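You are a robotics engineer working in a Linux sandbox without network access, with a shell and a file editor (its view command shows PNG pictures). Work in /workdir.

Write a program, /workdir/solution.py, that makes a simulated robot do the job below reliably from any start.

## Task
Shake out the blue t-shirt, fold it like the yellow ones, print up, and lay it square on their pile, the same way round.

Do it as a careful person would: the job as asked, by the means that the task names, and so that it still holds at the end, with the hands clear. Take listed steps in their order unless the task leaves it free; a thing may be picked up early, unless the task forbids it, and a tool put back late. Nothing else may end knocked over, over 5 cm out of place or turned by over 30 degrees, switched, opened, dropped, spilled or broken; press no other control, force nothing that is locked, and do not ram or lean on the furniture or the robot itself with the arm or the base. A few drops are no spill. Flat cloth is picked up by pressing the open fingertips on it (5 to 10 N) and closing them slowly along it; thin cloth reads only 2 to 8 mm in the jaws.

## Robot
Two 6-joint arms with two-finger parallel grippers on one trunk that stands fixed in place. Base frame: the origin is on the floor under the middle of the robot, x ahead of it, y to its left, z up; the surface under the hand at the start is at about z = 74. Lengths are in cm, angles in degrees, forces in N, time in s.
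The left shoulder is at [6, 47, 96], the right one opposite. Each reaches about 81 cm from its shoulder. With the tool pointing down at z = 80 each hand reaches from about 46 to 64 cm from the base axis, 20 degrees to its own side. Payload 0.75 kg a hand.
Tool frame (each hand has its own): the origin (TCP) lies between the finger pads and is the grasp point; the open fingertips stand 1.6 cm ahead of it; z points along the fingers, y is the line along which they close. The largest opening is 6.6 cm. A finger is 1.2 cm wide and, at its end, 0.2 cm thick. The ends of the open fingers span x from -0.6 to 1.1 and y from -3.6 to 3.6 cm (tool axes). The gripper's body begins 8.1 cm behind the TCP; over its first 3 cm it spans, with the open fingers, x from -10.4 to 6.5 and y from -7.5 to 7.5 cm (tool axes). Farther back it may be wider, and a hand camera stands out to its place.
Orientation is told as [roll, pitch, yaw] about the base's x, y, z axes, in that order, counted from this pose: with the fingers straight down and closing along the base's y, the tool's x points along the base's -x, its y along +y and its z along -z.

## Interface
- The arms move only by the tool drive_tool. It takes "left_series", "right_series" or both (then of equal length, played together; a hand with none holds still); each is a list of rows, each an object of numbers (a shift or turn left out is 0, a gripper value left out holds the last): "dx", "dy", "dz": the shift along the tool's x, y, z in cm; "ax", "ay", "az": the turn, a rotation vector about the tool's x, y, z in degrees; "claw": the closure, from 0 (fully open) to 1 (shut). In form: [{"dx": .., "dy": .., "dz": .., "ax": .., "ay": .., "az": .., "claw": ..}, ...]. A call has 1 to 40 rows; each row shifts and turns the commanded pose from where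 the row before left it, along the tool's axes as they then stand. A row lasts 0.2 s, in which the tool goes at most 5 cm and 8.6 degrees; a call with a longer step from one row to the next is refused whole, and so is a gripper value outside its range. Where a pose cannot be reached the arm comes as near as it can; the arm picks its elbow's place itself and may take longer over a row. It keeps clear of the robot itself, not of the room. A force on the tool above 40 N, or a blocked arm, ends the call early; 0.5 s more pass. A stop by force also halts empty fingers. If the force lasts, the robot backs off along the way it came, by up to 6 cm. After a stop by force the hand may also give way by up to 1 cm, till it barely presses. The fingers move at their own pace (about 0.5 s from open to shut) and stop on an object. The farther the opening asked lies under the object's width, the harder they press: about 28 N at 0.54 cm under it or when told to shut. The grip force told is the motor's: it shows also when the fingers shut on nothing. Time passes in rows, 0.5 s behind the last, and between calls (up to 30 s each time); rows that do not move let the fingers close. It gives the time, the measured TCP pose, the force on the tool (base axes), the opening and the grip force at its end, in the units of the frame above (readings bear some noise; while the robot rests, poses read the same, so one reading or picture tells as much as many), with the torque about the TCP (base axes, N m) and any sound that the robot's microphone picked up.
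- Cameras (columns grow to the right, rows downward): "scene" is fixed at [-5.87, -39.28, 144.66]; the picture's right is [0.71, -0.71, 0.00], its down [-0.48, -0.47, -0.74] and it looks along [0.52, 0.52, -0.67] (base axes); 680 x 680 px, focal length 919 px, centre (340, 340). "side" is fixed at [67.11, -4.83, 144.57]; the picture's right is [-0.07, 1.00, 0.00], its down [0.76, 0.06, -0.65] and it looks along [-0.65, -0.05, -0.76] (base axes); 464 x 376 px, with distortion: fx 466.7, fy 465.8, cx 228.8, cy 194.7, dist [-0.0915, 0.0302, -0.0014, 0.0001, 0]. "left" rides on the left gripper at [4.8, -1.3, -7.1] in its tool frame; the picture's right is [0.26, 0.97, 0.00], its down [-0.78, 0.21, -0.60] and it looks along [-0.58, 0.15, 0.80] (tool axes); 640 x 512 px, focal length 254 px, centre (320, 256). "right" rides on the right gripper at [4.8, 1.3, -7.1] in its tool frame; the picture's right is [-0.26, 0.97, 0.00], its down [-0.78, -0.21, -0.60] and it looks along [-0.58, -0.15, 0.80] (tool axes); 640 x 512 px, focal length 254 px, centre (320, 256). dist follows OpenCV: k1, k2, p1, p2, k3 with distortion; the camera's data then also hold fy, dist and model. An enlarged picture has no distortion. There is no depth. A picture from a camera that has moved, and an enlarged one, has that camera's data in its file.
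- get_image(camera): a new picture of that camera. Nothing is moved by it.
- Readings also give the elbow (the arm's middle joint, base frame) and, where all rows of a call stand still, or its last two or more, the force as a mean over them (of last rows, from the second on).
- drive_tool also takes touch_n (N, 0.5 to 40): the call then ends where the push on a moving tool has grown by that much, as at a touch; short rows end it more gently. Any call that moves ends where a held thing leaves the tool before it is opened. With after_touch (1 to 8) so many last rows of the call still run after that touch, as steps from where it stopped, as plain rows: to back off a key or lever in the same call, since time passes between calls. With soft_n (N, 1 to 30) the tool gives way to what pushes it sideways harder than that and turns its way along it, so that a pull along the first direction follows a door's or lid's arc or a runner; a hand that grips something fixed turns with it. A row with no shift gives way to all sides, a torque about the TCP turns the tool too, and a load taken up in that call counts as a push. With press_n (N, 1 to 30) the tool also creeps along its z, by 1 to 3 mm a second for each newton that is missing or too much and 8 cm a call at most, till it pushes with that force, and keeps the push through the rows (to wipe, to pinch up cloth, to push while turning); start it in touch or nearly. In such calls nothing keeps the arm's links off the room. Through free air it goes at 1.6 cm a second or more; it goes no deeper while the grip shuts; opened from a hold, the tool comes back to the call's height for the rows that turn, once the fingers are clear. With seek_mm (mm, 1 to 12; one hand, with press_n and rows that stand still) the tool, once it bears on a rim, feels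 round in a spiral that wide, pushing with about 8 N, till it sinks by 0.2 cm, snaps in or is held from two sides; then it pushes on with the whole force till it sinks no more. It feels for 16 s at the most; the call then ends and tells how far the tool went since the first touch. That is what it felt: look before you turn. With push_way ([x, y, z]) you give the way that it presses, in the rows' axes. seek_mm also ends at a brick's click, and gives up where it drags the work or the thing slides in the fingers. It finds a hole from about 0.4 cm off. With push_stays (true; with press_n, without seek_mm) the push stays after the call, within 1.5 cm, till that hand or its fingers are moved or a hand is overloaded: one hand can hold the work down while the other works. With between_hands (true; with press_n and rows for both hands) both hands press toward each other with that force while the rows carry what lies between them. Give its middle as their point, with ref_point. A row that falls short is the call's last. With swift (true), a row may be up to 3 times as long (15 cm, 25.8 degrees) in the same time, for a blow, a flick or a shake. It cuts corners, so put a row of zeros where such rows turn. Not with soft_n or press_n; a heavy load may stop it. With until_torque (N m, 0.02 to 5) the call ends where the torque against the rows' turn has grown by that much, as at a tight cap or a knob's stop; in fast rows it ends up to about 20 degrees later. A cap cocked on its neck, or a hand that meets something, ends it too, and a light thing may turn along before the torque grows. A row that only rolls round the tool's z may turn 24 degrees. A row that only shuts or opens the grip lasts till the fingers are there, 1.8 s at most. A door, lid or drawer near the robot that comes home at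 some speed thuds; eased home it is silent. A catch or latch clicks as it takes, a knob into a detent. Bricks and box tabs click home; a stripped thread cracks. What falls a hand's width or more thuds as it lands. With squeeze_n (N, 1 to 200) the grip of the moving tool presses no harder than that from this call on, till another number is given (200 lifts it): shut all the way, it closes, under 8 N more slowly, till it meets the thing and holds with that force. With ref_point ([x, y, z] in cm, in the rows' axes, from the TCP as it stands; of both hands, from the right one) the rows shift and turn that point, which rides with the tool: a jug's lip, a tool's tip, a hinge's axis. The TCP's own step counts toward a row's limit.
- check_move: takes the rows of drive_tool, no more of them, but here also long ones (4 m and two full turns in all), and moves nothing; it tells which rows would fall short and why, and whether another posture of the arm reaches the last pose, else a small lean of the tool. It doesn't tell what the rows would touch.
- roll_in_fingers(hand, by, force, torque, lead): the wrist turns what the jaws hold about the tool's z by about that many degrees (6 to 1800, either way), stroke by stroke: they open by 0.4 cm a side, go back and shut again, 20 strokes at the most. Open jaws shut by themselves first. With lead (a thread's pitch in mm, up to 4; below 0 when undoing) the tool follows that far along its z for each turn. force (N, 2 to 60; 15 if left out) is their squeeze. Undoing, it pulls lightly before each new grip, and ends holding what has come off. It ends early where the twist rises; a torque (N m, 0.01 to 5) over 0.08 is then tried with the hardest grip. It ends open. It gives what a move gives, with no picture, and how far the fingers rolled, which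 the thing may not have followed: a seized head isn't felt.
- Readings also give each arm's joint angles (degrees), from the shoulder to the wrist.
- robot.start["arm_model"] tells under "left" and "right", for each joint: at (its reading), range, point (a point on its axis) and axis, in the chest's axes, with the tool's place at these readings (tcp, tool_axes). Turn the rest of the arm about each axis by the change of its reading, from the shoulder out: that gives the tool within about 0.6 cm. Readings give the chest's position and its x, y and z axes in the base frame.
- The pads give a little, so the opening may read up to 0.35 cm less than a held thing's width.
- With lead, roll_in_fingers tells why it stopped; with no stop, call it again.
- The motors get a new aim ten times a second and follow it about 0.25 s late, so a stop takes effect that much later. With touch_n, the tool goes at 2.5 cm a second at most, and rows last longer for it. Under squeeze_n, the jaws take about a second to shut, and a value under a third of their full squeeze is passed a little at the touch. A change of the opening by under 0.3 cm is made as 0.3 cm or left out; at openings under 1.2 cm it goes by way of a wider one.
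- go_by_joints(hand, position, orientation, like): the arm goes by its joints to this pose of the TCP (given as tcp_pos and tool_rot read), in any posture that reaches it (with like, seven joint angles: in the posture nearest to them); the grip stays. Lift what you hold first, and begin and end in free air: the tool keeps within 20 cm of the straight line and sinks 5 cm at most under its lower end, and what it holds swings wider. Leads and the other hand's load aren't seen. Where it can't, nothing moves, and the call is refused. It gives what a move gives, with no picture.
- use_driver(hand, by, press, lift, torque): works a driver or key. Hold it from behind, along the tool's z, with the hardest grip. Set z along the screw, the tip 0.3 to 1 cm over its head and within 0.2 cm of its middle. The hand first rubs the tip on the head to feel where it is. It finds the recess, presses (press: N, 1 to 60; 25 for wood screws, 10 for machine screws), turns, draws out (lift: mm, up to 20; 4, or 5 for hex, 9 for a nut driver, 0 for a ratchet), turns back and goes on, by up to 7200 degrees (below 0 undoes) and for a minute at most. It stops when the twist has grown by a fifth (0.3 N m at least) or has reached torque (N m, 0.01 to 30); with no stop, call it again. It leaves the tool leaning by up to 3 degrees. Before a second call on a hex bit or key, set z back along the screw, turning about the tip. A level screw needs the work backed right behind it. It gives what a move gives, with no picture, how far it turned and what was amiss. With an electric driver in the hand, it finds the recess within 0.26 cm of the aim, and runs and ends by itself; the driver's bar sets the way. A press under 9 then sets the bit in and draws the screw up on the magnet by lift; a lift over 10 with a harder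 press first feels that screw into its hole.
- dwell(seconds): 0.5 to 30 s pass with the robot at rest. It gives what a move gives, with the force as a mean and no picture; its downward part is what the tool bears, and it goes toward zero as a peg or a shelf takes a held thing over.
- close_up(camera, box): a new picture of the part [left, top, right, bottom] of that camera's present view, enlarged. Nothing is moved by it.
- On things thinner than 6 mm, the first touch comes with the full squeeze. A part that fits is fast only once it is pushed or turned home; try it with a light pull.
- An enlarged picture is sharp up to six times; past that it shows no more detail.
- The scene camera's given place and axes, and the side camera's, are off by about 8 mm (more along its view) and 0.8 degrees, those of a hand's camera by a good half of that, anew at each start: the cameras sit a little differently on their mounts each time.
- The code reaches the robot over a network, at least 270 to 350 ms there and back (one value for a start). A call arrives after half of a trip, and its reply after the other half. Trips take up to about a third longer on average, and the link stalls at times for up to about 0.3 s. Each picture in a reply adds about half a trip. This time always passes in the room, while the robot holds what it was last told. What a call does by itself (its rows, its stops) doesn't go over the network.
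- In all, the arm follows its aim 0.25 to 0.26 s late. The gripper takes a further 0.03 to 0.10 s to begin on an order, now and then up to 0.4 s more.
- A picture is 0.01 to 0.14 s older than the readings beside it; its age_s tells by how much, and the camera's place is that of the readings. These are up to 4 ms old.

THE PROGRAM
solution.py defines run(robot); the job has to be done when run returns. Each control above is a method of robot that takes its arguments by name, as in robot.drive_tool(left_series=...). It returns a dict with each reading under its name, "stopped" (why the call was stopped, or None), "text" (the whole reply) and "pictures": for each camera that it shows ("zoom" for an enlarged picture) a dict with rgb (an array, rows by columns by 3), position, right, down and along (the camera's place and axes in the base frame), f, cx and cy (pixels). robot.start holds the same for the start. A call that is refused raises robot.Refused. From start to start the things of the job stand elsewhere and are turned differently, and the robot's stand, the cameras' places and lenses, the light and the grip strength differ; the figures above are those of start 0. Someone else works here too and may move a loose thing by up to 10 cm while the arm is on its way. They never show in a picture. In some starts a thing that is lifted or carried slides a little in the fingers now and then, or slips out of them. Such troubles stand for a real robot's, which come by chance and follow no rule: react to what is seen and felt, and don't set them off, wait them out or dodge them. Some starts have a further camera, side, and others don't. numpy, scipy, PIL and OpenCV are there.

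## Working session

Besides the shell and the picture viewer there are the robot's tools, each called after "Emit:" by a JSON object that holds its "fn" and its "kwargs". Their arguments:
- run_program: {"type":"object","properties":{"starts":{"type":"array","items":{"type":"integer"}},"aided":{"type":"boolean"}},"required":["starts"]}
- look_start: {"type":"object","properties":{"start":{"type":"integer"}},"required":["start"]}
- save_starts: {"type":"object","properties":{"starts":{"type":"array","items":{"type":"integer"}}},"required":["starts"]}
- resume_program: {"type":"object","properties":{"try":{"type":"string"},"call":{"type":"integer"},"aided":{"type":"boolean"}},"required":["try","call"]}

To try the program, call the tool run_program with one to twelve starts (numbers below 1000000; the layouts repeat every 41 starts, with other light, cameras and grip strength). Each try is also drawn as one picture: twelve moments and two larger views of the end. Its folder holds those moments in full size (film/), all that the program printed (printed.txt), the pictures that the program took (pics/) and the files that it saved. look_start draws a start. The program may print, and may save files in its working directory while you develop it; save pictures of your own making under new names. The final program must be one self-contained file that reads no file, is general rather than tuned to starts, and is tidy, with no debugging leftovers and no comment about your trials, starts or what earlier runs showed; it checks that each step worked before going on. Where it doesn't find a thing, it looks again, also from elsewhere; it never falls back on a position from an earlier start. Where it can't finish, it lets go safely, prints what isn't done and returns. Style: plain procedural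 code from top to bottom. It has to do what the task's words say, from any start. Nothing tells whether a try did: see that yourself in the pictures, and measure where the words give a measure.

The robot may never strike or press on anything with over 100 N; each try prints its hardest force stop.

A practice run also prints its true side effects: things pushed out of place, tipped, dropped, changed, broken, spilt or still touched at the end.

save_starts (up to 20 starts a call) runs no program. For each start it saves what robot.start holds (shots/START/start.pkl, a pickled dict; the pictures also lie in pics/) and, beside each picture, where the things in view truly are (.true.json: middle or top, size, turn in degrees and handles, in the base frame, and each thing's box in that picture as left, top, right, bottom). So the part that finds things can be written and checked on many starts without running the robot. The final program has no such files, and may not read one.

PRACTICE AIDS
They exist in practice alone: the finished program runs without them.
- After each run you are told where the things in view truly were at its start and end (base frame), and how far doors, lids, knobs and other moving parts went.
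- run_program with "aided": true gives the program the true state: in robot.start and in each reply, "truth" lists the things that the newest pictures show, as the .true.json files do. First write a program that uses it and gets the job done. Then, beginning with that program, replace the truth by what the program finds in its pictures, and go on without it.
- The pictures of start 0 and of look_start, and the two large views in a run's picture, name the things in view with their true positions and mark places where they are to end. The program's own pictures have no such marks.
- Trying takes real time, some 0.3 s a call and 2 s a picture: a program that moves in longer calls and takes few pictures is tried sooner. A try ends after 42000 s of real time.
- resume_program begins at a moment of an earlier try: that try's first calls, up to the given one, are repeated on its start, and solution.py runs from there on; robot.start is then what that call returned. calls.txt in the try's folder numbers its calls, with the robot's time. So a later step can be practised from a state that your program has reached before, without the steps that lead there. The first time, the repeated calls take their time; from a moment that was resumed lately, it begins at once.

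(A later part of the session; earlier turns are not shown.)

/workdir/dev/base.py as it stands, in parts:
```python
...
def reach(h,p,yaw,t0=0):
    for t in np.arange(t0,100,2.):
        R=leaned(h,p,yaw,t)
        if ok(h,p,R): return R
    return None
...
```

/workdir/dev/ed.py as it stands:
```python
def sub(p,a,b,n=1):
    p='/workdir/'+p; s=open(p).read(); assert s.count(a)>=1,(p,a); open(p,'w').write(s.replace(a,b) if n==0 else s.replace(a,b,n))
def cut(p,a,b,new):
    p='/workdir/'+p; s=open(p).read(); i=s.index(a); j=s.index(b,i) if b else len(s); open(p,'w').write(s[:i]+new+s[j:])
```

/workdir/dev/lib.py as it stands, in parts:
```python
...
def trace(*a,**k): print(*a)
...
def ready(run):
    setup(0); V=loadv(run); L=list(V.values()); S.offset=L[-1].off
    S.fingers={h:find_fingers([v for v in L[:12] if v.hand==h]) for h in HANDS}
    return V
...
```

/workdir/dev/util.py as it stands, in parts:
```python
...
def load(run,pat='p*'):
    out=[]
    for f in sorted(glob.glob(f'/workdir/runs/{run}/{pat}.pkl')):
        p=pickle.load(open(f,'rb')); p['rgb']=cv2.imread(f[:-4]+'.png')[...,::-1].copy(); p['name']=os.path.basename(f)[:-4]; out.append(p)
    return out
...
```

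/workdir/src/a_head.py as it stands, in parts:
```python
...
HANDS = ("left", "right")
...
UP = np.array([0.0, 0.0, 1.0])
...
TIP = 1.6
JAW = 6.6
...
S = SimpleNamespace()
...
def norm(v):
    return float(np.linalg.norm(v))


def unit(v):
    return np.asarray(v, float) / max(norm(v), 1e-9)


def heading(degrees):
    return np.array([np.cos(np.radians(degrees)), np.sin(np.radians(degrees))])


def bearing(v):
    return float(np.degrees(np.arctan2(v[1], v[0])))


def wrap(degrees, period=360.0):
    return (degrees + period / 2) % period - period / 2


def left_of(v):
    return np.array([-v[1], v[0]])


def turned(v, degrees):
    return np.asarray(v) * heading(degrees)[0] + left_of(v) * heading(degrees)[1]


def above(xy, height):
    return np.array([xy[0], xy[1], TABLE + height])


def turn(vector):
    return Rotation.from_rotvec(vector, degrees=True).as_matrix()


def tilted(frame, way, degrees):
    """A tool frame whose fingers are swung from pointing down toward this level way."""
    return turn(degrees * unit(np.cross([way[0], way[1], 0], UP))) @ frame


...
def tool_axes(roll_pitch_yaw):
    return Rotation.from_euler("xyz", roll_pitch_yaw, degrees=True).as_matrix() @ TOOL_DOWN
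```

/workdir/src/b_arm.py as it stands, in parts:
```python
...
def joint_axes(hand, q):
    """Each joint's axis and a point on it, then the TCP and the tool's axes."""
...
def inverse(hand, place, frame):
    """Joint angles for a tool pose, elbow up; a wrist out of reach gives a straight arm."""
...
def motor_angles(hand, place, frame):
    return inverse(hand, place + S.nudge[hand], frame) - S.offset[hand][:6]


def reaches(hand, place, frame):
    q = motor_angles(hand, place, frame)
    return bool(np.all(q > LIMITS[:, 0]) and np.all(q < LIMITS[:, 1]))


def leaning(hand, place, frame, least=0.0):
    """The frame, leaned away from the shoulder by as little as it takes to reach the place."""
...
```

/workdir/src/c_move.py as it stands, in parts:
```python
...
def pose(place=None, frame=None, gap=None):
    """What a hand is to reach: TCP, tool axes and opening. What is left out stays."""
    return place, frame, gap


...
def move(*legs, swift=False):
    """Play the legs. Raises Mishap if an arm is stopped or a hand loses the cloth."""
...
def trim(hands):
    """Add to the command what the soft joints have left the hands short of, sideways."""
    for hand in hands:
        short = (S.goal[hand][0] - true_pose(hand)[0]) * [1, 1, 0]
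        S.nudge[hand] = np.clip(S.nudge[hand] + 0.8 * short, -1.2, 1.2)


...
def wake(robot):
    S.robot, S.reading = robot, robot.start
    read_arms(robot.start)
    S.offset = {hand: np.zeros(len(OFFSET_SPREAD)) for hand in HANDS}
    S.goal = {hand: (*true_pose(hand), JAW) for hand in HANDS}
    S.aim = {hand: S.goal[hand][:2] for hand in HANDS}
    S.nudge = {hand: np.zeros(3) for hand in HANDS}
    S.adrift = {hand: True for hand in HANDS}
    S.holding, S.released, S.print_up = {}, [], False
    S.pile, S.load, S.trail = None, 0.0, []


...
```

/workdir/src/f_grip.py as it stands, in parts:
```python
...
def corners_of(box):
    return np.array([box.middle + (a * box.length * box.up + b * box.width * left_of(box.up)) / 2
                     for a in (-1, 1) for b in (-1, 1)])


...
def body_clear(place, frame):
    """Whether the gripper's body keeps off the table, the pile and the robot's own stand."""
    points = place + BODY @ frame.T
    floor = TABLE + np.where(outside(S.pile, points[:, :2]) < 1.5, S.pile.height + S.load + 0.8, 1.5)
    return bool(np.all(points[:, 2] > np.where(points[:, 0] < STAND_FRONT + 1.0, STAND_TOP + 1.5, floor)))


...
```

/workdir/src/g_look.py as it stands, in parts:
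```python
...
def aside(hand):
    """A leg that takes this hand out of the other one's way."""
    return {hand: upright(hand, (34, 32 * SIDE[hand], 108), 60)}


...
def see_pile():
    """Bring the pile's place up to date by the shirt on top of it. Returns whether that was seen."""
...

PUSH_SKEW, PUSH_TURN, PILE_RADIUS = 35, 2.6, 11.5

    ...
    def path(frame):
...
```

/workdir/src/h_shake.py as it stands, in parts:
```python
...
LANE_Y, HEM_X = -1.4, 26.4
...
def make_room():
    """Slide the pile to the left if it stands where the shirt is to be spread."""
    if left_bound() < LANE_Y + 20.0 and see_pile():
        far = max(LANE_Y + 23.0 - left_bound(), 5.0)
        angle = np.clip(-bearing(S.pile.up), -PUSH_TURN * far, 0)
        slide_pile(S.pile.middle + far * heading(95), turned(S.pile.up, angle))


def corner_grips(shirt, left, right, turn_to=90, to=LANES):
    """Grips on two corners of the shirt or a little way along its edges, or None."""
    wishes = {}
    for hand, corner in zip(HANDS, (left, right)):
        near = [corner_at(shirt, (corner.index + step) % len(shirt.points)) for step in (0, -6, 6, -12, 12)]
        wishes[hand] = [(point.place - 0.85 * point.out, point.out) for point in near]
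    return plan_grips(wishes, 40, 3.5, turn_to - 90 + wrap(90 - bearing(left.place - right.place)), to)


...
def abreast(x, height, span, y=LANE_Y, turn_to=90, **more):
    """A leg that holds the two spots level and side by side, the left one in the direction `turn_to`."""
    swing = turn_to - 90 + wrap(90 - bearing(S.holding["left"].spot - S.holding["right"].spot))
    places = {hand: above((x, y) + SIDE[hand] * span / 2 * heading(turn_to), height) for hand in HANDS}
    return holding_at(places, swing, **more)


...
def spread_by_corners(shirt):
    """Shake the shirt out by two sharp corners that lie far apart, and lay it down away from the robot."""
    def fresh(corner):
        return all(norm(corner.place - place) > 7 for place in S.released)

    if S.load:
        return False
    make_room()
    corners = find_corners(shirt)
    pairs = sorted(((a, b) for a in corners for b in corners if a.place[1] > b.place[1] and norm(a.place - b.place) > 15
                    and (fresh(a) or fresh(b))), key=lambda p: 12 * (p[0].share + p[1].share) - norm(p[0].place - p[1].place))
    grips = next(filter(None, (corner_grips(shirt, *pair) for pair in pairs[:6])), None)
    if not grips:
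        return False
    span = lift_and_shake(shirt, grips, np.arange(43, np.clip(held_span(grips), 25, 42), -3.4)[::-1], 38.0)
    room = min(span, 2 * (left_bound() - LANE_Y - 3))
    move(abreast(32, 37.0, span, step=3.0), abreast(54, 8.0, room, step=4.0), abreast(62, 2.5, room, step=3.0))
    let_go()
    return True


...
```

```bash
cd /workdir; python3 -c "
from PIL import Image
import glob
ims=[Image.open(f).convert('RGB') for f in ['start0/pics/000_scene.png','start0/pics/000_side.png']]
f=sorted(glob.glob('runs/013_start49/film/*'));print(f)
o=Image.new('RGB',(680+ 840,680)); o.paste(ims[0],(0,0)); o.paste(ims[1].resize((840,680)),(680,0)); o.save('v/a.jpg',quality=88)
"; ls runs/013_start49 | head -30; cat dev/lib.py; python3 -c "
import json,glob
for f in glob.glob('/workdir/shots/8/pics/*scene*true.json'):
    for t in json.load(open(f))['things']: print({k:v for k,v in t.items() if k not in('box',)})
"
```

```text
['runs/013_start49/film/00_0s.png', 'runs/013_start49/film/01_22s.png', 'runs/013_start49/film/02_45s.png', 'runs/013_start49/film/03_65s.png', 'runs/013_start49/film/04_84s.png', 'runs/013_start49/film/05_101s.png', 'runs/013_start49/film/06_127s.png', 'runs/013_start49/film/07_147s.png', 'runs/013_start49/film/08_175s.png', 'runs/013_start49/film/09_209s.png', 'runs/013_start49/film/10_237s.png', 'runs/013_start49/film/11_274s.png']
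calls.txt
film
film.png
i032_seen.jpg
i053_seen.jpg
i071_seen.jpg
i086_seen.jpg
i101_seen.jpg
i125_seen.jpg
i126_top_side.jpg
i133_end_side.jpg
pics
printed.txt
solution.py
trace.txt
v004.pkl
v004.png
v005.pkl
v005.png
v007.pkl
v007.png
v008.pkl
v008.png
v010.pkl
v010.png
v011.pkl
v011.png
v013.pkl
v013.png
v014.pkl
import os, sys, glob, pickle, json, time
def _src(parts): return ''.join(open(f).read() for f in sorted(glob.glob('/workdir/src/*.py')) if os.path.basename(f)[0] in parts)
for _f in sorted(glob.glob('/workdir/src/[a-y]_*.py')): exec(compile(open(_f).read(),_f,'exec'))
np.set_printoptions(suppress=True,linewidth=200,precision=2)
def trace(*a,**k): print(*a)
from util import load, grid
def setup(s):
    st=pickle.load(open(f'/workdir/shots/{s%41 if s%41<40 else 0}/start.pkl','rb')); read_arms(st); S.offset={h:np.zeros(12) for h in HANDS}; return st
def loadv(run):
    out={}
    for f in sorted(glob.glob(f'/workdir/runs/{run}/v*.pkl')):
        d,off,truth=pickle.load(open(f,'rb')); v=SimpleNamespace(**d); v.rgb=cv2.imread(f[:-4]+'.png')[...,::-1].copy(); v.truth=truth; v.off=off
        out[int(os.path.basename(f)[1:4])]=v
    return out
def ready(run):
    setup(0); V=loadv(run); L=list(V.values()); S.offset=L[-1].off
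    S.fingers={h:find_fingers([v for v in L[:12] if v.hand==h]) for h in HANDS}
    return V
def orth(v,box=(12,82,-50,35),s=6,z=74.2):
    C,R=camera_pose(v); K=np.array([[v.f,0,v.centre[0]],[0,v.f,v.centre[1]],[0,0,1]])
    H=K@R.T@np.array([[0,-1/s,box[1]-C[0]],[-1/s,0,box[3]-C[1]],[0,0,z-C[2]]]); size=(int((box[3]-box[2])*s),int((box[1]-box[0])*s))
    return cv2.warpPerspective(v.rgb,H,size,flags=cv2.WARP_INVERSE_MAP|cv2.INTER_LINEAR)
_t=open('/workdir/dev/tracer.py').read(); exec(_t[_t.index('def show('):])
{'name': 'blue t-shirt', 'centre': [32.9, -12.1, 77.2], 'corners': [[22.4, -5.9, 74.3], [21.6, -11.5, 74.4], [42.0, -21.0, 74.8], [43.7, -12.1, 74.2]], 'top_z': 85.1, 'own_corners': [[25.8, -15.7, 74.1], [32.1, -12.1, 74.1], [41.4, -19.2, 74.1], [24.8, -7.3, 74.1]], 'lies_open': 0.2, 'neck': [41.5, -10.8, 74.5]}
{'name': 'checked napkin', 'centre': [35.2, -48.4, 76.5], 'corners': [[31.1, -37.9, 76.1], [29.6, -57.5, 76.0], [35.0, -59.7, 77.2], [38.7, -39.9, 77.1]], 'top_z': 81.3, 'own_corners': [[33.0, -48.2, 75.2], [33.1, -36.9, 74.4], [35.0, -59.7, 77.2], [31.7, -54.5, 74.0]], 'lies_open': 0.19}
{'name': 'folded yellow t-shirt', 'centre': [41.1, 32.0, 77.1], 'size': [18.9, 22.9, 2.1], 'yaw': -88.0, 'tilt': 0, 'foot_top_z': [76.1, 78.2]}
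{'name': 'folded yellow t-shirt', 'centre': [42.2, 31.4, 75.0], 'size': [18.9, 22.9, 2.1], 'yaw': -90.0, 'tilt': 0, 'foot_top_z': [73.8, 76.2]}
```

View /workdir/v/a.jpg

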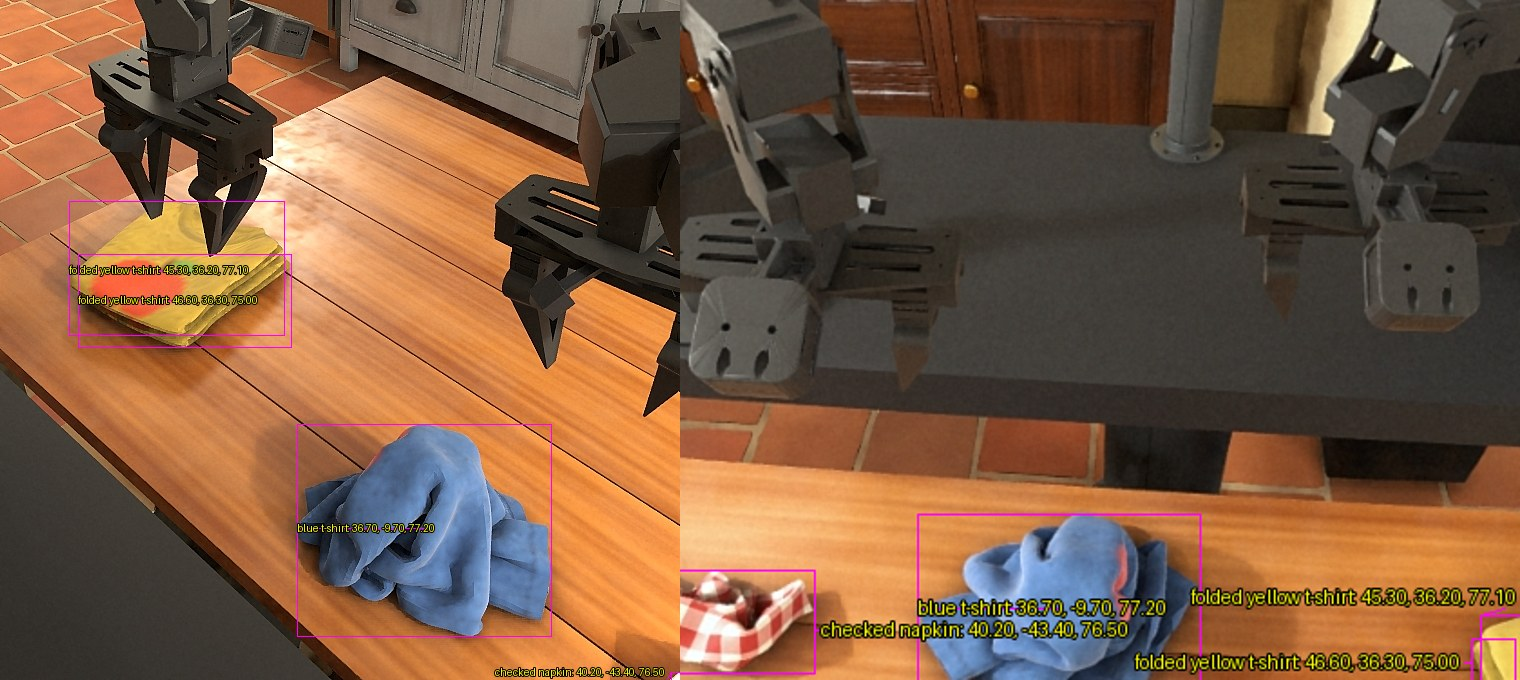

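View /workdir/runs/013_start49/film.png

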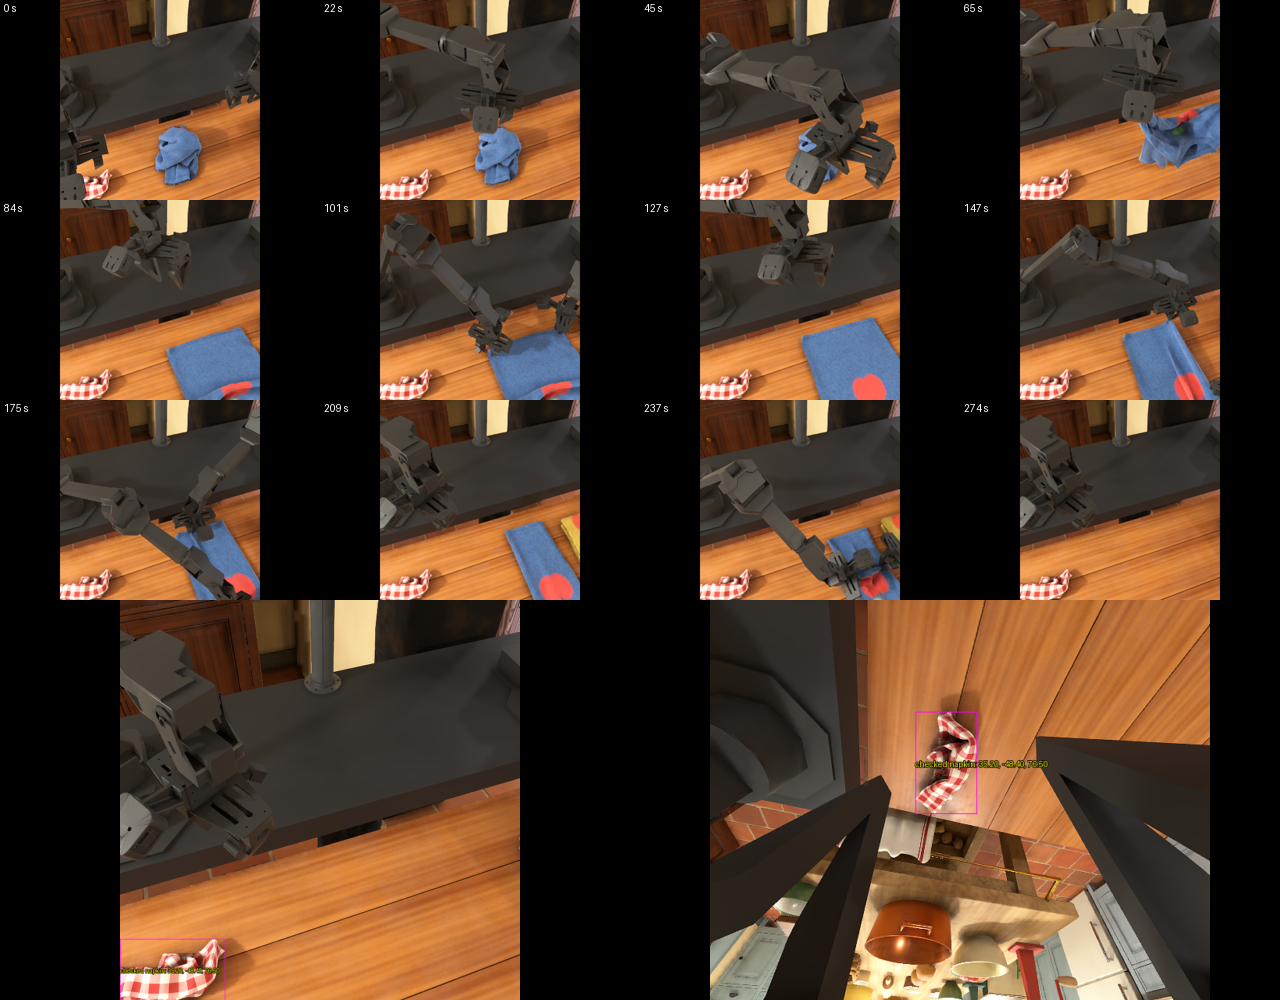

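```bash
cd /workdir; grep -n -B22 -A12 'MISHAP' runs/013_start50/trace.txt | cut -c1-200 | head -70; grep -i -E 'force|stop' runs/013_start50/calls.txt | cut -c1-300 | head; tail -5 runs/013_start50/printed.txt | cut -c1-400
```

```text
92-span 32.80 19.50
93-#42 move 1 real 881 t 66.2 
94-      l goal [ 39.   16.7 113.6] err [ 0.5 -0.8 -1.9] tilt 2 F [9.1, -9.6, 6.5] w 0.22
95-      r goal [ 39.  -19.5 113.6] err [ 0.5  0.8 -1.6] tilt 2 F [9.5, 8.0, 5.8] w 0.25
96-span 36.20 17.60
97-#43 move 1 real 950 t 67.4 
98-      l goal [ 39.   18.4 113.6] err [ 0.4 -0.7 -1.8] tilt 3 F [5.0, -5.8, 3.1] w 0.22
99-      r goal [ 39.  -21.2 113.6] err [ 0.4  0.7 -1.6] tilt 2 F [8.7, 7.2, 6.4] w 0.25
100-span 39.60 13.00
101-#44 move 1 real 1012 t 68.4 
102-      l goal [ 39.   20.1 113.6] err [ 0.5 -0.7 -1.7] tilt 3 F [9.3, -7.6, 5.5] w 0.22
103-      r goal [ 39.  -22.9 113.6] err [ 0.5  0.6 -1.5] tilt 2 F [7.9, 5.7, 4.6] w 0.25
104-span 43.00 13.30
105-#45 move 6 real 1142 t 70.8 
106-      l goal [ 39.   20.1 115.6] err [ 0.  -0.2 -0.5] tilt 1 F [-8.5, 6.7, -8.8] w 0.22
107-      r goal [ 39.  -22.9 115.6] err [ 0.3  0.2 -0.6] tilt 1 F [-7.2, -4.6, -8.1] w 0.25
108-#46 move 17 real 1337 t 75.0 
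109-      l goal [61.8 18.9 78.1] err [ 0.5 -0.6  2.9] tilt 10 F [-29.3, 14.7, 6.5] w 0.22
110-      r goal [ 61.8 -21.7  78.1] err [-0.3 -0.  -0.9] tilt 5 F [-13.7, -5.5, 1.5] w 0.25
111-#47 move 9 real 1389 t 76.1 stopped in row 2 (left hand): the force on the tool passed its limit at 40 N (the readings are from after the stop); the commanded pose is now the measured one
112-      l goal [62.5 18.3 82.3] err [0. 0. 0.] tilt 11 F [-9.2, 5.3, -0.7] w 1.52
113-      r goal [ 61.7 -21.7  77.2] err [0. 0. 0.] tilt 5 F [0.4, -0.2, 0.6] w 3.01
114:MISHAP stopped in row 2 (left hand): the force on the tool passed its limit at 40 N (the readings are from after the stop); the commanded pose is now the measured one
115-#48 move 5 real 1443 t 78.0 
116-      l goal [62.5 18.3 97. ] err [ 0.2 -0.1 -1. ] tilt 21 F [14.4, -7.2, 2.1] w 6.60
117-      r goal [ 61.7 -21.7  97. ] err [-0.   0.  -1.6] tilt 14 F [13.0, 5.9, 3.4] w 6.60
118-#49 anchor left real 1447 t 79.0 
119-      l goal [62.5 18.3 97. ] err [-0.  -0.  -1.9] tilt 19 F [8.5, -3.9, 2.5] w 6.60
120-      r goal [ 61.7 -21.7  97. ] err [-0.   0.  -1.6] tilt 14 F [13.7, 6.2, 2.7] w 6.60
121-#50 anchor right real 1451 t 80.1 
122-      l goal [62.5 18.3 97. ] err [-0.1 -0.  -2. ] tilt 19 F [7.8, -5.0, 1.8] w 6.60
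123-      r goal [ 61.7 -21.7  97. ] err [-0.1 -0.1 -1.2] tilt 14 F [-6.2, -3.5, -1.5] w 6.60
124-#51 move 8 real 1459 t 82.6 
125-      l goal [ 56.  13. 112.] err [ 0.5 -0.2 -3.2] tilt 29 F [-2.0, 1.7, -4.7] w 6.60
126-      r goal [ 56. -16. 112.] err [ 0.6  0.2 -3.2] tilt 26 F [-2.4, -0.9, -4.3] w 6.60
Looking again: stopped in row 2 (left hand): the force on the tool passed its limit at 40 N (the readings are from after the stop); the commanded pose is now the measured one
neat True
The blue shirt lies folded on the pile.
```

```bash
cd /workdir; for d in runs/013_* runs/012_*; do echo -n "$d "; awk '/^STEP spread_by_corners/{f=1} /^STEP lay/{if(f)exit} f' $d/trace.txt | grep -A3 -E ' l goal \[6[0-3]' | head -5 | grep -E ' l goal' | cut -c1-100 | tr '\n' '|'; echo; done
```

```text
runs/013_start42       l goal [61.8 18.7 78.1] err [ 0.  -0.3  0.1] tilt 8 F [-18.3, 10.0, 3.6] w 0.24|      l goal [61.8 18.7 97. ] err [ 0.3 -0.4 -3.4] tilt 16 F [11.2, -6.3, 0.2] w 6.56|
runs/013_start44       l goal [61.8 20.2 78.1] err [-0.4 -0.2 -0.7] tilt 6 F [-11.1, 5.3, 0.9] w 0.24|      l goal [61.8 20.2 97. ] err [-0.2 -0.3 -3.6] tilt 13 F [0.4, 0.3, -2.5] w 6.59|
runs/013_start46       l goal [61.8 18.2 78.1] err [-0.6 -0.  -0.8] tilt 7 F [-12.8, 5.7, 1.6] w 0.23|      l goal [61.8 18.2 97. ] err [-0.1 -0.  -3.7] tilt 16 F [2.1, -1.8, -2.8] w 6.55|
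runs/013_start47       l goal [61.8 17.9 78.1] err [-0.4 -0.  -0.7] tilt 8 F [-11.9, 4.9, 1.7] w 0.23|      l goal [61.8 17.9 97. ] err [-0.1 -0.2 -3.5] tilt 16 F [1.1, 0.4, -3.5] w 6.61|
runs/013_start48       l goal [61.8 20.2 78.1] err [-0.6 -0.2 -0.9] tilt 6 F [-12.4, 5.6, 0.8] w 0.28|      l goal [61.8 20.2 97. ] err [-0.3 -0.3 -3.6] tilt 13 F [2.5, -1.2, -2.3] w 6.60|
runs/013_start49       l goal [61.8 19.1 78.1] err [-0.5 -0.  -0.8] tilt 8 F [-11.5, 6.3, 2.2] w 0.27|      l goal [61.8 19.1 97. ] err [-0.  -0.2 -3.2] tilt 15 F [13.2, -7.3, 1.6] w 6.59|
runs/013_start50       l goal [61.8 18.9 78.1] err [ 0.5 -0.6  2.9] tilt 10 F [-29.3, 14.7, 6.5] w 0.22|      l goal [62.5 18.3 82.3] err [0. 0. 0.] tilt 11 F [-9.2, 5.3, -0.7] w 1.52|
runs/013_start53       l goal [61.8 18.  78.1] err [-0.6  0.1 -1.3] tilt 7 F [-12.9, 7.2, 1.2] w 0.27|      l goal [61.8 18.  97. ] err [-0.1 -0.1 -3.6] tilt 16 F [14.0, -7.7, 1.2] w 6.59|
runs/013_start55       l goal [61.7 17.3 78.1] err [-0.3  0.1 -1.1] tilt 9 F [-13.8, 7.5, 1.7] w 0.23|      l goal [61.7 17.3 97. ] err [-0.2 -0.2 -3. ] tilt 18 F [13.6, -6.8, 1.6] w 6.60|
runs/013_start56       l goal [61.8 18.7 78.1] err [-0.4 -0.2 -0.8] tilt 8 F [-11.1, 5.5, 1.1] w 0.24|      l goal [61.8 18.7 97. ] err [-0.  -0.2 -3.2] tilt 15 F [12.1, -6.2, 2.1] w 6.60|
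runs/013_start57       l goal [61.8 18.6 78.1] err [-0.4 -0.1 -0.8] tilt 8 F [-12.6, 7.3, 0.6] w 0.24|      l goal [61.8 18.6 97. ] err [ 0.  -0.2 -3.7] tilt 16 F [3.5, -1.5, -1.7] w 6.56|
runs/013_start60       l goal [61.7 16.6 78.1] err [-0.4  0.  -0.8] tilt 10 F [-10.8, 5.5, 1.9] w 0.24|      l goal [61.7 16.6 97. ] err [ 0.1  0.  -3.6] tilt 17 F [3.0, -1.5, -1.6] w 6.56|
runs/012_start41       l goal [61.8 21.2 78.1] err [-0.5 -0.4 -0.8] tilt 5 F [-13.3, 6.4, 1.3] w 0.23|      l goal [61.8 21.2 97. ] err [-0.4 -0.3 -3.7] tilt 11 F [-0.7, 0.7, -3.6] w 6.59|
runs/012_start43       l goal [61.8 20.5 78.1] err [-0.3 -0.1 -0.9] tilt 6 F [-11.4, 5.3, 1.1] w 0.26|      l goal [61.8 20.5 97. ] err [ 0.2  0.  -3.3] tilt 13 F [-0.7, -0.2, -3.4] w 6.61|
runs/012_start45       l goal [61.8 19.3 78.1] err [-0.5 -0.  -1.1] tilt 6 F [-11.2, 5.7, 0.9] w 0.30|      l goal [61.8 19.3 97. ] err [-0.3 -0.  -3.7] tilt 15 F [0.2, -1.2, -2.3] w 6.59|
runs/012_start51       l goal [61.8 20.8 78.1] err [-0.4 -0.1 -0.9] tilt 5 F [-14.0, 6.3, 0.7] w 0.27|      l goal [61.8 20.8 97. ] err [ 0.  -0.3 -3.5] tilt 13 F [-1.8, 1.2, -3.7] w 6.61|
runs/012_start52       l goal [61.9 22.1 78.1] err [-0.3 -0.  -0.6] tilt 3 F [-12.0, 5.4, 1.5] w 0.21|      l goal [61.9 22.1 97. ] err [-0.  -0.  -3.6] tilt 11 F [4.5, -2.0, -2.0] w 6.57|
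runs/012_start54       l goal [61.8 19.  78.1] err [-0.8  0.1 -1. ] tilt 7 F [-11.1, 5.8, 2.0] w 0.21|      l goal [61.8 19.  97. ] err [-0.2 -0.1 -3.4] tilt 15 F [8.0, -5.0, -0.2] w 6.60|
runs/012_start58       l goal [61.9 22.1 78.1] err [-0.5 -0.4 -0.8] tilt 3 F [-13.9, 6.5, 1.4] w 0.17|      l goal [61.9 22.1 97. ] err [-0.1 -0.  -3.2] tilt 12 F [13.5, -6.6, 2.8] w 6.61|
runs/012_start59       l goal [61.9 22.1 78.1] err [-0.2 -0.4 -0.3] tilt 4 F [-15.1, 6.3, 2.9] w 0.23|      l goal [61.9 22.1 97. ] err [ 0.1 -0.3 -3.7] tilt 11 F [5.3, -2.9, -2.6] w 6.60|
runs/012_start63       l goal [61.8 19.9 78.1] err [-0.5  0.  -0.9] tilt 6 F [-13.2, 6.5, 1.3] w 0.21|      l goal [61.8 19.9 97. ] err [ 0.1 -0.1 -3.2] tilt 15 F [11.7, -6.0, 1.2] w 6.60|
runs/012_start66       l goal [61.9 21.8 78.1] err [-0.3  0.  -1.1] tilt 3 F [-14.1, 5.9, 0.8] w 0.26|      l goal [61.9 21.8 97. ] err [-0.1 -0.2 -3.2] tilt 12 F [10.5, -4.7, 0.2] w 6.60|
runs/012_start68       l goal [61.8 19.7 78.1] err [-0.3 -0.2 -0.5] tilt 6 F [-11.7, 5.4, 1.8] w 0.22|      l goal [61.8 19.7 97. ] err [-0.1 -0.4 -4. ] tilt 14 F [-0.2, -0.3, -4.4] w 6.57|
runs/012_start77       l goal [61.8 22.1 78.1] err [-0.2 -0.4 -0.6] tilt 5 F [-11.9, 6.2, 0.6] w 0.23|      l goal [61.8 22.1 97. ] err [ 0.1 -0.2 -3.2] tilt 12 F [12.7, -5.5, 0.5] w 6.59|
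```

```bash
cd /workdir; sed -n 44,50p runs/013_start50/calls.txt | cut -c1-300; ls runs/013_start50/film runs/013_start50/pics | head -40; cd dev; cat > t23.py <<'E'
from lib import *
V=ready('013_start50'); print(S.offset)
S.nudge={h:np.zeros(3) for h in HANDS}
for p in ([61.8,18.9,78.1],[62.3,18.3,81.0],[54,18.9,83.6]):
  for yaw in (-40,0,40,80):
    f=leaning('left',np.array(p),tool_axes([0,0,yaw])); q=motor_angles('left',np.array(p),f); print(p,yaw,q,joint_axes('left',q)[1][[2,3]].round().tolist())
E
python3 t23.py; grep -E '^pinch' ../runs/013_start50/trace.txt | head -1;  grep -E '^pinch' ../runs/013_start42/trace.txt | head -1; python3 -c "
import pickle
print(pickle.load(open('/workdir/shots/9/start.pkl','rb'))['arm_model']['left'])"
```

```text
44 68.4 s drive_tool
45 70.8 s drive_tool
46 75.0 s drive_tool
47 76.1 s drive_tool
48 78.0 s drive_tool
49 79.0 s go_by_joints
50 80.1 s go_by_joints
runs/013_start50/film:
00_0s.png
01_22s.png
02_46s.png
03_65s.png
04_83s.png
05_103s.png
06_128s.png
07_146s.png
08_178s.png
09_215s.png
10_242s.png
11_274s.png

runs/013_start50/pics:
000_left.json
000_left.png
000_right.json
000_right.png
000_scene.json
000_scene.png
000_side.json
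000_side.png
004_left.json
004_left.png
005_right.json
005_right.png
008_left.json
008_left.png
009_right.json
009_right.png
011_left.json
011_left.png
012_right.json
012_right.png
015_left.json
015_left.png
016_right.json
016_right.png
018_left.json
{'left': array([-1.13,  0.73, -0.71,  0.28,  4.28, -2.34, -0.21, -0.41,  0.01, -0.81,  0.16,  0.02]), 'right': array([-0.07, -0.04, -0.34,  2.62, -0.4 , -2.32, -0.21,  0.11, -0.06,  0.18, -0.03, -0.41])}
[61.8, 18.9, 78.1] -40 [ 27.86  67.61  29.24  -0.28  71.35 -10.93] [[33.0, 33.0, 102.0], [59.0, 19.0, 98.0]]
[61.8, 18.9, 78.1] 0 [27.86 67.61 29.24 -0.28 71.35 29.07] [[33.0, 33.0, 102.0], [59.0, 19.0, 98.0]]
[61.8, 18.9, 78.1] 40 [27.86 67.61 29.24 -0.28 71.35 69.07] [[33.0, 33.0, 102.0], [59.0, 19.0, 98.0]]
[61.8, 18.9, 78.1] 80 [ 27.86  67.61  29.24  -0.28  71.35 109.07] [[33.0, 33.0, 102.0], [59.0, 19.0, 98.0]]
[62.3, 18.3, 81.0] -40 [ 28.14  64.    31.21  -0.28  69.99 -10.65] [[32.0, 33.0, 104.0], [58.0, 19.0, 101.0]]
[62.3, 18.3, 81.0] 0 [28.14 64.   31.21 -0.28 69.99 29.35] [[32.0, 33.0, 104.0], [58.0, 19.0, 101.0]]
[62.3, 18.3, 81.0] 40 [28.14 64.   31.21 -0.28 69.99 69.35] [[32.0, 33.0, 104.0], [58.0, 19.0, 101.0]]
[62.3, 18.3, 81.0] 80 [ 28.14  64.    31.21  -0.28  69.99 109.35] [[32.0, 33.0, 104.0], [58.0, 19.0, 101.0]]
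[54, 18.9, 83.6] -40 [31.47 48.34 56.2  -0.28 71.16 -7.32] [[29.0, 33.0, 111.0], [53.0, 18.0, 104.0]]
[54, 18.9, 83.6] 0 [31.47 48.34 56.2  -0.28 71.16 32.68] [[29.0, 33.0, 111.0], [53.0, 18.0, 104.0]]
[54, 18.9, 83.6] 40 [31.47 48.34 56.2  -0.28 71.16 72.68] [[29.0, 33.0, 111.0], [53.0, 18.0, 104.0]]
[54, 18.9, 83.6] 80 [ 31.47  48.34  56.2   -0.28  71.16 112.68] [[29.0, 33.0, 111.0], [53.0, 18.0, 104.0]]
pinch [(array([34.2,  3.6]), 24, 0), (array([ 42.5, -17.5]), -9, 0)]
pinch [(array([32.7, -8.1]), 51, 12), (array([ 46.8, -25.7]), 12, 0)]
{'at': [54.8, 31.19, 0.0, 53.13, 0.09, 96.54, 54.74], 'range': [[-175.0, 175.0], [-104.0, 70.0], [0.0, 0.0], [2.0, 178.0], [-175.0, 175.0], [-105.0, 126.0], [-175.0, 175.0]], 'point': [[6.0, 47.0, -4.8], [6.0, 47.0, 0.0], [6.0, 47.0, 0.0], [17.89, 30.14, 22.58], [29.36, 13.88, 24.56], [35.1, 5.75, 25.55], [35.0, 5.87, 15.08]], 'axis': [[0.0, 0.0, -1.0], [0.8171, 0.5765, 0.0], [0.0, 0.0, 0.0], [0.8171, 0.5765, 0.0], [-0.5736, 0.8131, -0.0989], [0.8172, 0.5763, -0.0016], [0.01, -0.0114, 0.9999]], 'slides': [False, False, False, False, False, False, False], 'tcp': [34.91, 5.98, 5.58], 'tool_axes': [[-1.0, 0.0003, 0.0092], [0.0004, 0.9999, 0.0114], [-0.0092, 0.0114, -0.9999]]}
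```

```bash
cd /workdir; cp -r src old/src_013; cat dev/ed.py; python3 - <<'E'
import sys; sys.path.insert(0,'dev')
from ed import *
p='src/g_look.py'; t=open(p).read(); i=t.index('PUSH_SKEW, PUSH_TURN')
t=t[:i]+'''PUSH_SKEW, PUSH_TURN, PILE_RADIUS = 24, 2.6, 11.5


def left_bound():
    return corners_of(S.pile)[:, 1].min()


def pile_at(middle, up):
    return SimpleNamespace(**vars(S.pile) | {"middle": np.array(middle), "up": up})


def miss(pile, goal):
    """How far a pile stands from its goal; six degrees count as a centimetre."""
    return float(np.hypot(norm(goal.middle - pile.middle), wrap(bearing(goal.up) - bearing(pile.up)) / 6))


def plan_push(goal, side):
    """The push toward the goal, at the angle `side` to the collars, with the left hand's open fingertips low on
    the pile: the hand's poses and the pile as it will then stand. None if that push is of no use or out of reach."""
    pile, inward, shift = S.pile, turned(S.pile.up, side), goal.middle - S.pile.middle
    deep, wide = (pile.width, pile.length) if side % 180 else (pile.length, pile.width)
    most = PUSH_TURN * max(shift @ inward, 0) + 3
    angle = np.clip(wrap(bearing(goal.up) - bearing(pile.up)), -most, most)
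    way = turned(inward, angle / 2)
    if shift @ way < 0.6:
        return None
    skew = np.clip(wrap(bearing(shift) - bearing(way)), -PUSH_SKEW, PUSH_SKEW)
    shift = shift @ way / heading(skew)[0] * turned(way, skew)
    along = -deep / 2 * np.tan(np.radians(skew)) - PILE_RADIUS ** 2 * np.radians(angle) / max(norm(shift), 3.0)
    contact = np.clip(along, 5.0 - wide / 2, wide / 2 - 5.0) * left_of(inward)
    stops = [(0.0, 4.2, 20.0), (0.0, 3.6, pile.height + S.load + 3), (0.0, 3.2, 0.8), (0.0, 1.7, 0.8), (0.0, 0.2, 0.8)]
    stops += [(share, -0.7, 0.8) for share in (0.25, 0.5, 0.75, 1.0)] + [(1.0, 3.0, 1.2), (1.0, 4.0, 20.0)]
    for lean in (20, 14, 8, 0, -8, -16) if side % 180 else (20, 14, 8):
        for flip in (0, 180):
            poses = []
            for share, back, height in stops:
                place = (pile.middle + share * turned(shift, (share - 1) * angle / 2)
                         + turned(contact - (deep / 2 + back) * inward, share * angle))
                frame = turn(UP * share * angle) @ tilted(tool_axes([0, 0, bearing(inward) + flip]), inward, lean)
                poses.append((above(place, height) - TIP * frame[:, 2], frame))
            if (all(reaches("left", *stop) for stop in poses[1:-1]) and all(body_clear(*stop) for stop in poses[1:5])
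                    and abs(inverse("left", *poses[2])[5]) < 125):
                return SimpleNamespace(poses=poses, pile=pile_at(pile.middle + shift, turned(pile.up, angle)))
    return None


def choose_push(goal):
    """The push that brings the pile nearest to the goal. If none helps much, the first leg of a zigzag."""
    pushes = filter(None, (plan_push(goal, side) for side in (90, -90, 180, 0)))
    push = min(pushes, key=lambda push: miss(push.pile, goal), default=None)
    if push and miss(push.pile, goal) < 0.8 * miss(S.pile, goal):
        return push
    ahead, sign = goal.middle[0] - S.pile.middle[0], 1 if S.pile.middle[1] < 30 else -1
    turning = S.pile.middle + [ahead / 2, sign * np.clip(1.3 * abs(ahead), 5, 9)]
    return plan_push(pile_at(turning, unit(S.pile.up + goal.up)), 90 * sign) or push


def slide_pile(goal, is_there):
    """Push the pile toward the goal, looking after each push, till it is there. Returns whether it is."""
    for _ in range(5):
        push = not is_there() and choose_push(goal)
        if not push:
            break
        trace("push", goal.middle, bearing(goal.up), "to", push.pile.middle, bearing(push.pile.up), push.poses[2][1][:, 2])
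        S.home = S.home or copy(S.pile)
        legs = [{"left": pose(*stop, JAW)} for stop in push.poses]
        move(legs[0] | aside("right"), legs[1])
        trim(["left"])
        move(*[leg | {"step": 1.5} for leg in legs[2:-1]], legs[-1])
        S.pile, S.nudge["left"] = push.pile, np.zeros(3)
        see_pile()
    return is_there()


def put_pile_back():
    """Slide the pile back to where it stood. Returns whether it is back."""
    return not S.home or slide_pile(S.home, lambda: miss(S.pile, S.home) < 2.7) or miss(S.pile, S.home) < 4.5
'''
open(p,'w').write(t)
sub('src/c_move.py','S.pile, S.load, S.trail = None, 0.0, []','S.pile, S.home, S.load = None, None, 0.0')
cut('src/h_shake.py','    if left_bound() < LANE_Y + 20.0 and see_pile():','def corner_grips','''    def is_clear():
        return left_bound() > LANE_Y + 20.0

    if not is_clear() and see_pile():
        far = max(LANE_Y + 22.5 - left_bound(), 5.0)
        angle = np.clip(-bearing(S.pile.up), -PUSH_TURN * far, 0)
        ahead = np.clip(43.0 - S.pile.middle[0], -0.3 * far, 0.3 * far)
        slide_pile(pile_at(S.pile.middle + [ahead, far], turned(S.pile.up, angle)), is_clear)


''')
sub('src/h_shake.py','abreast(62, 2.5, room, step=3.0)','abreast(62, 3.3, room, step=3.0)')
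print(open('src/h_shake.py').read()[:1100])
E
```

```text
def sub(p,a,b,n=1):
    p='/workdir/'+p; s=open(p).read(); assert s.count(a)>=1,(p,a); open(p,'w').write(s.replace(a,b) if n==0 else s.replace(a,b,n))
def cut(p,a,b,new):
    p='/workdir/'+p; s=open(p).read(); i=s.index(a); j=s.index(b,i) if b else len(s); open(p,'w').write(s[:i]+new+s[j:])


# ---------------------------------------------------------------- shaking out

LANE_Y, HEM_X = -1.4, 26.4
LANES = {"left": [(22, 9), (62, 15)], "right": [(20, -15), (62, -23)]}


def make_room():
    """Slide the pile to the left if it stands where the shirt is to be spread."""
    def is_clear():
        return left_bound() > LANE_Y + 20.0

    if not is_clear() and see_pile():
        far = max(LANE_Y + 22.5 - left_bound(), 5.0)
        angle = np.clip(-bearing(S.pile.up), -PUSH_TURN * far, 0)
        ahead = np.clip(43.0 - S.pile.middle[0], -0.3 * far, 0.3 * far)
        slide_pile(pile_at(S.pile.middle + [ahead, far], turned(S.pile.up, angle)), is_clear)


def corner_grips(shirt, left, right, turn_to=90, to=LANES):
    """Grips on two corners of the shirt or a little way along its edges, or None."""
    wishes = {}
    for hand, corner in zip(HANDS, (left, right)):
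        near = [corner_at(shirt, (corner.index + step) % len(shirt.points)) for step in (0, -6, 6, -12, 12)]
        wishes[hand] = [(point.place - 0.85 * point.out, point.out) for point in near]
    return plan_gri
```

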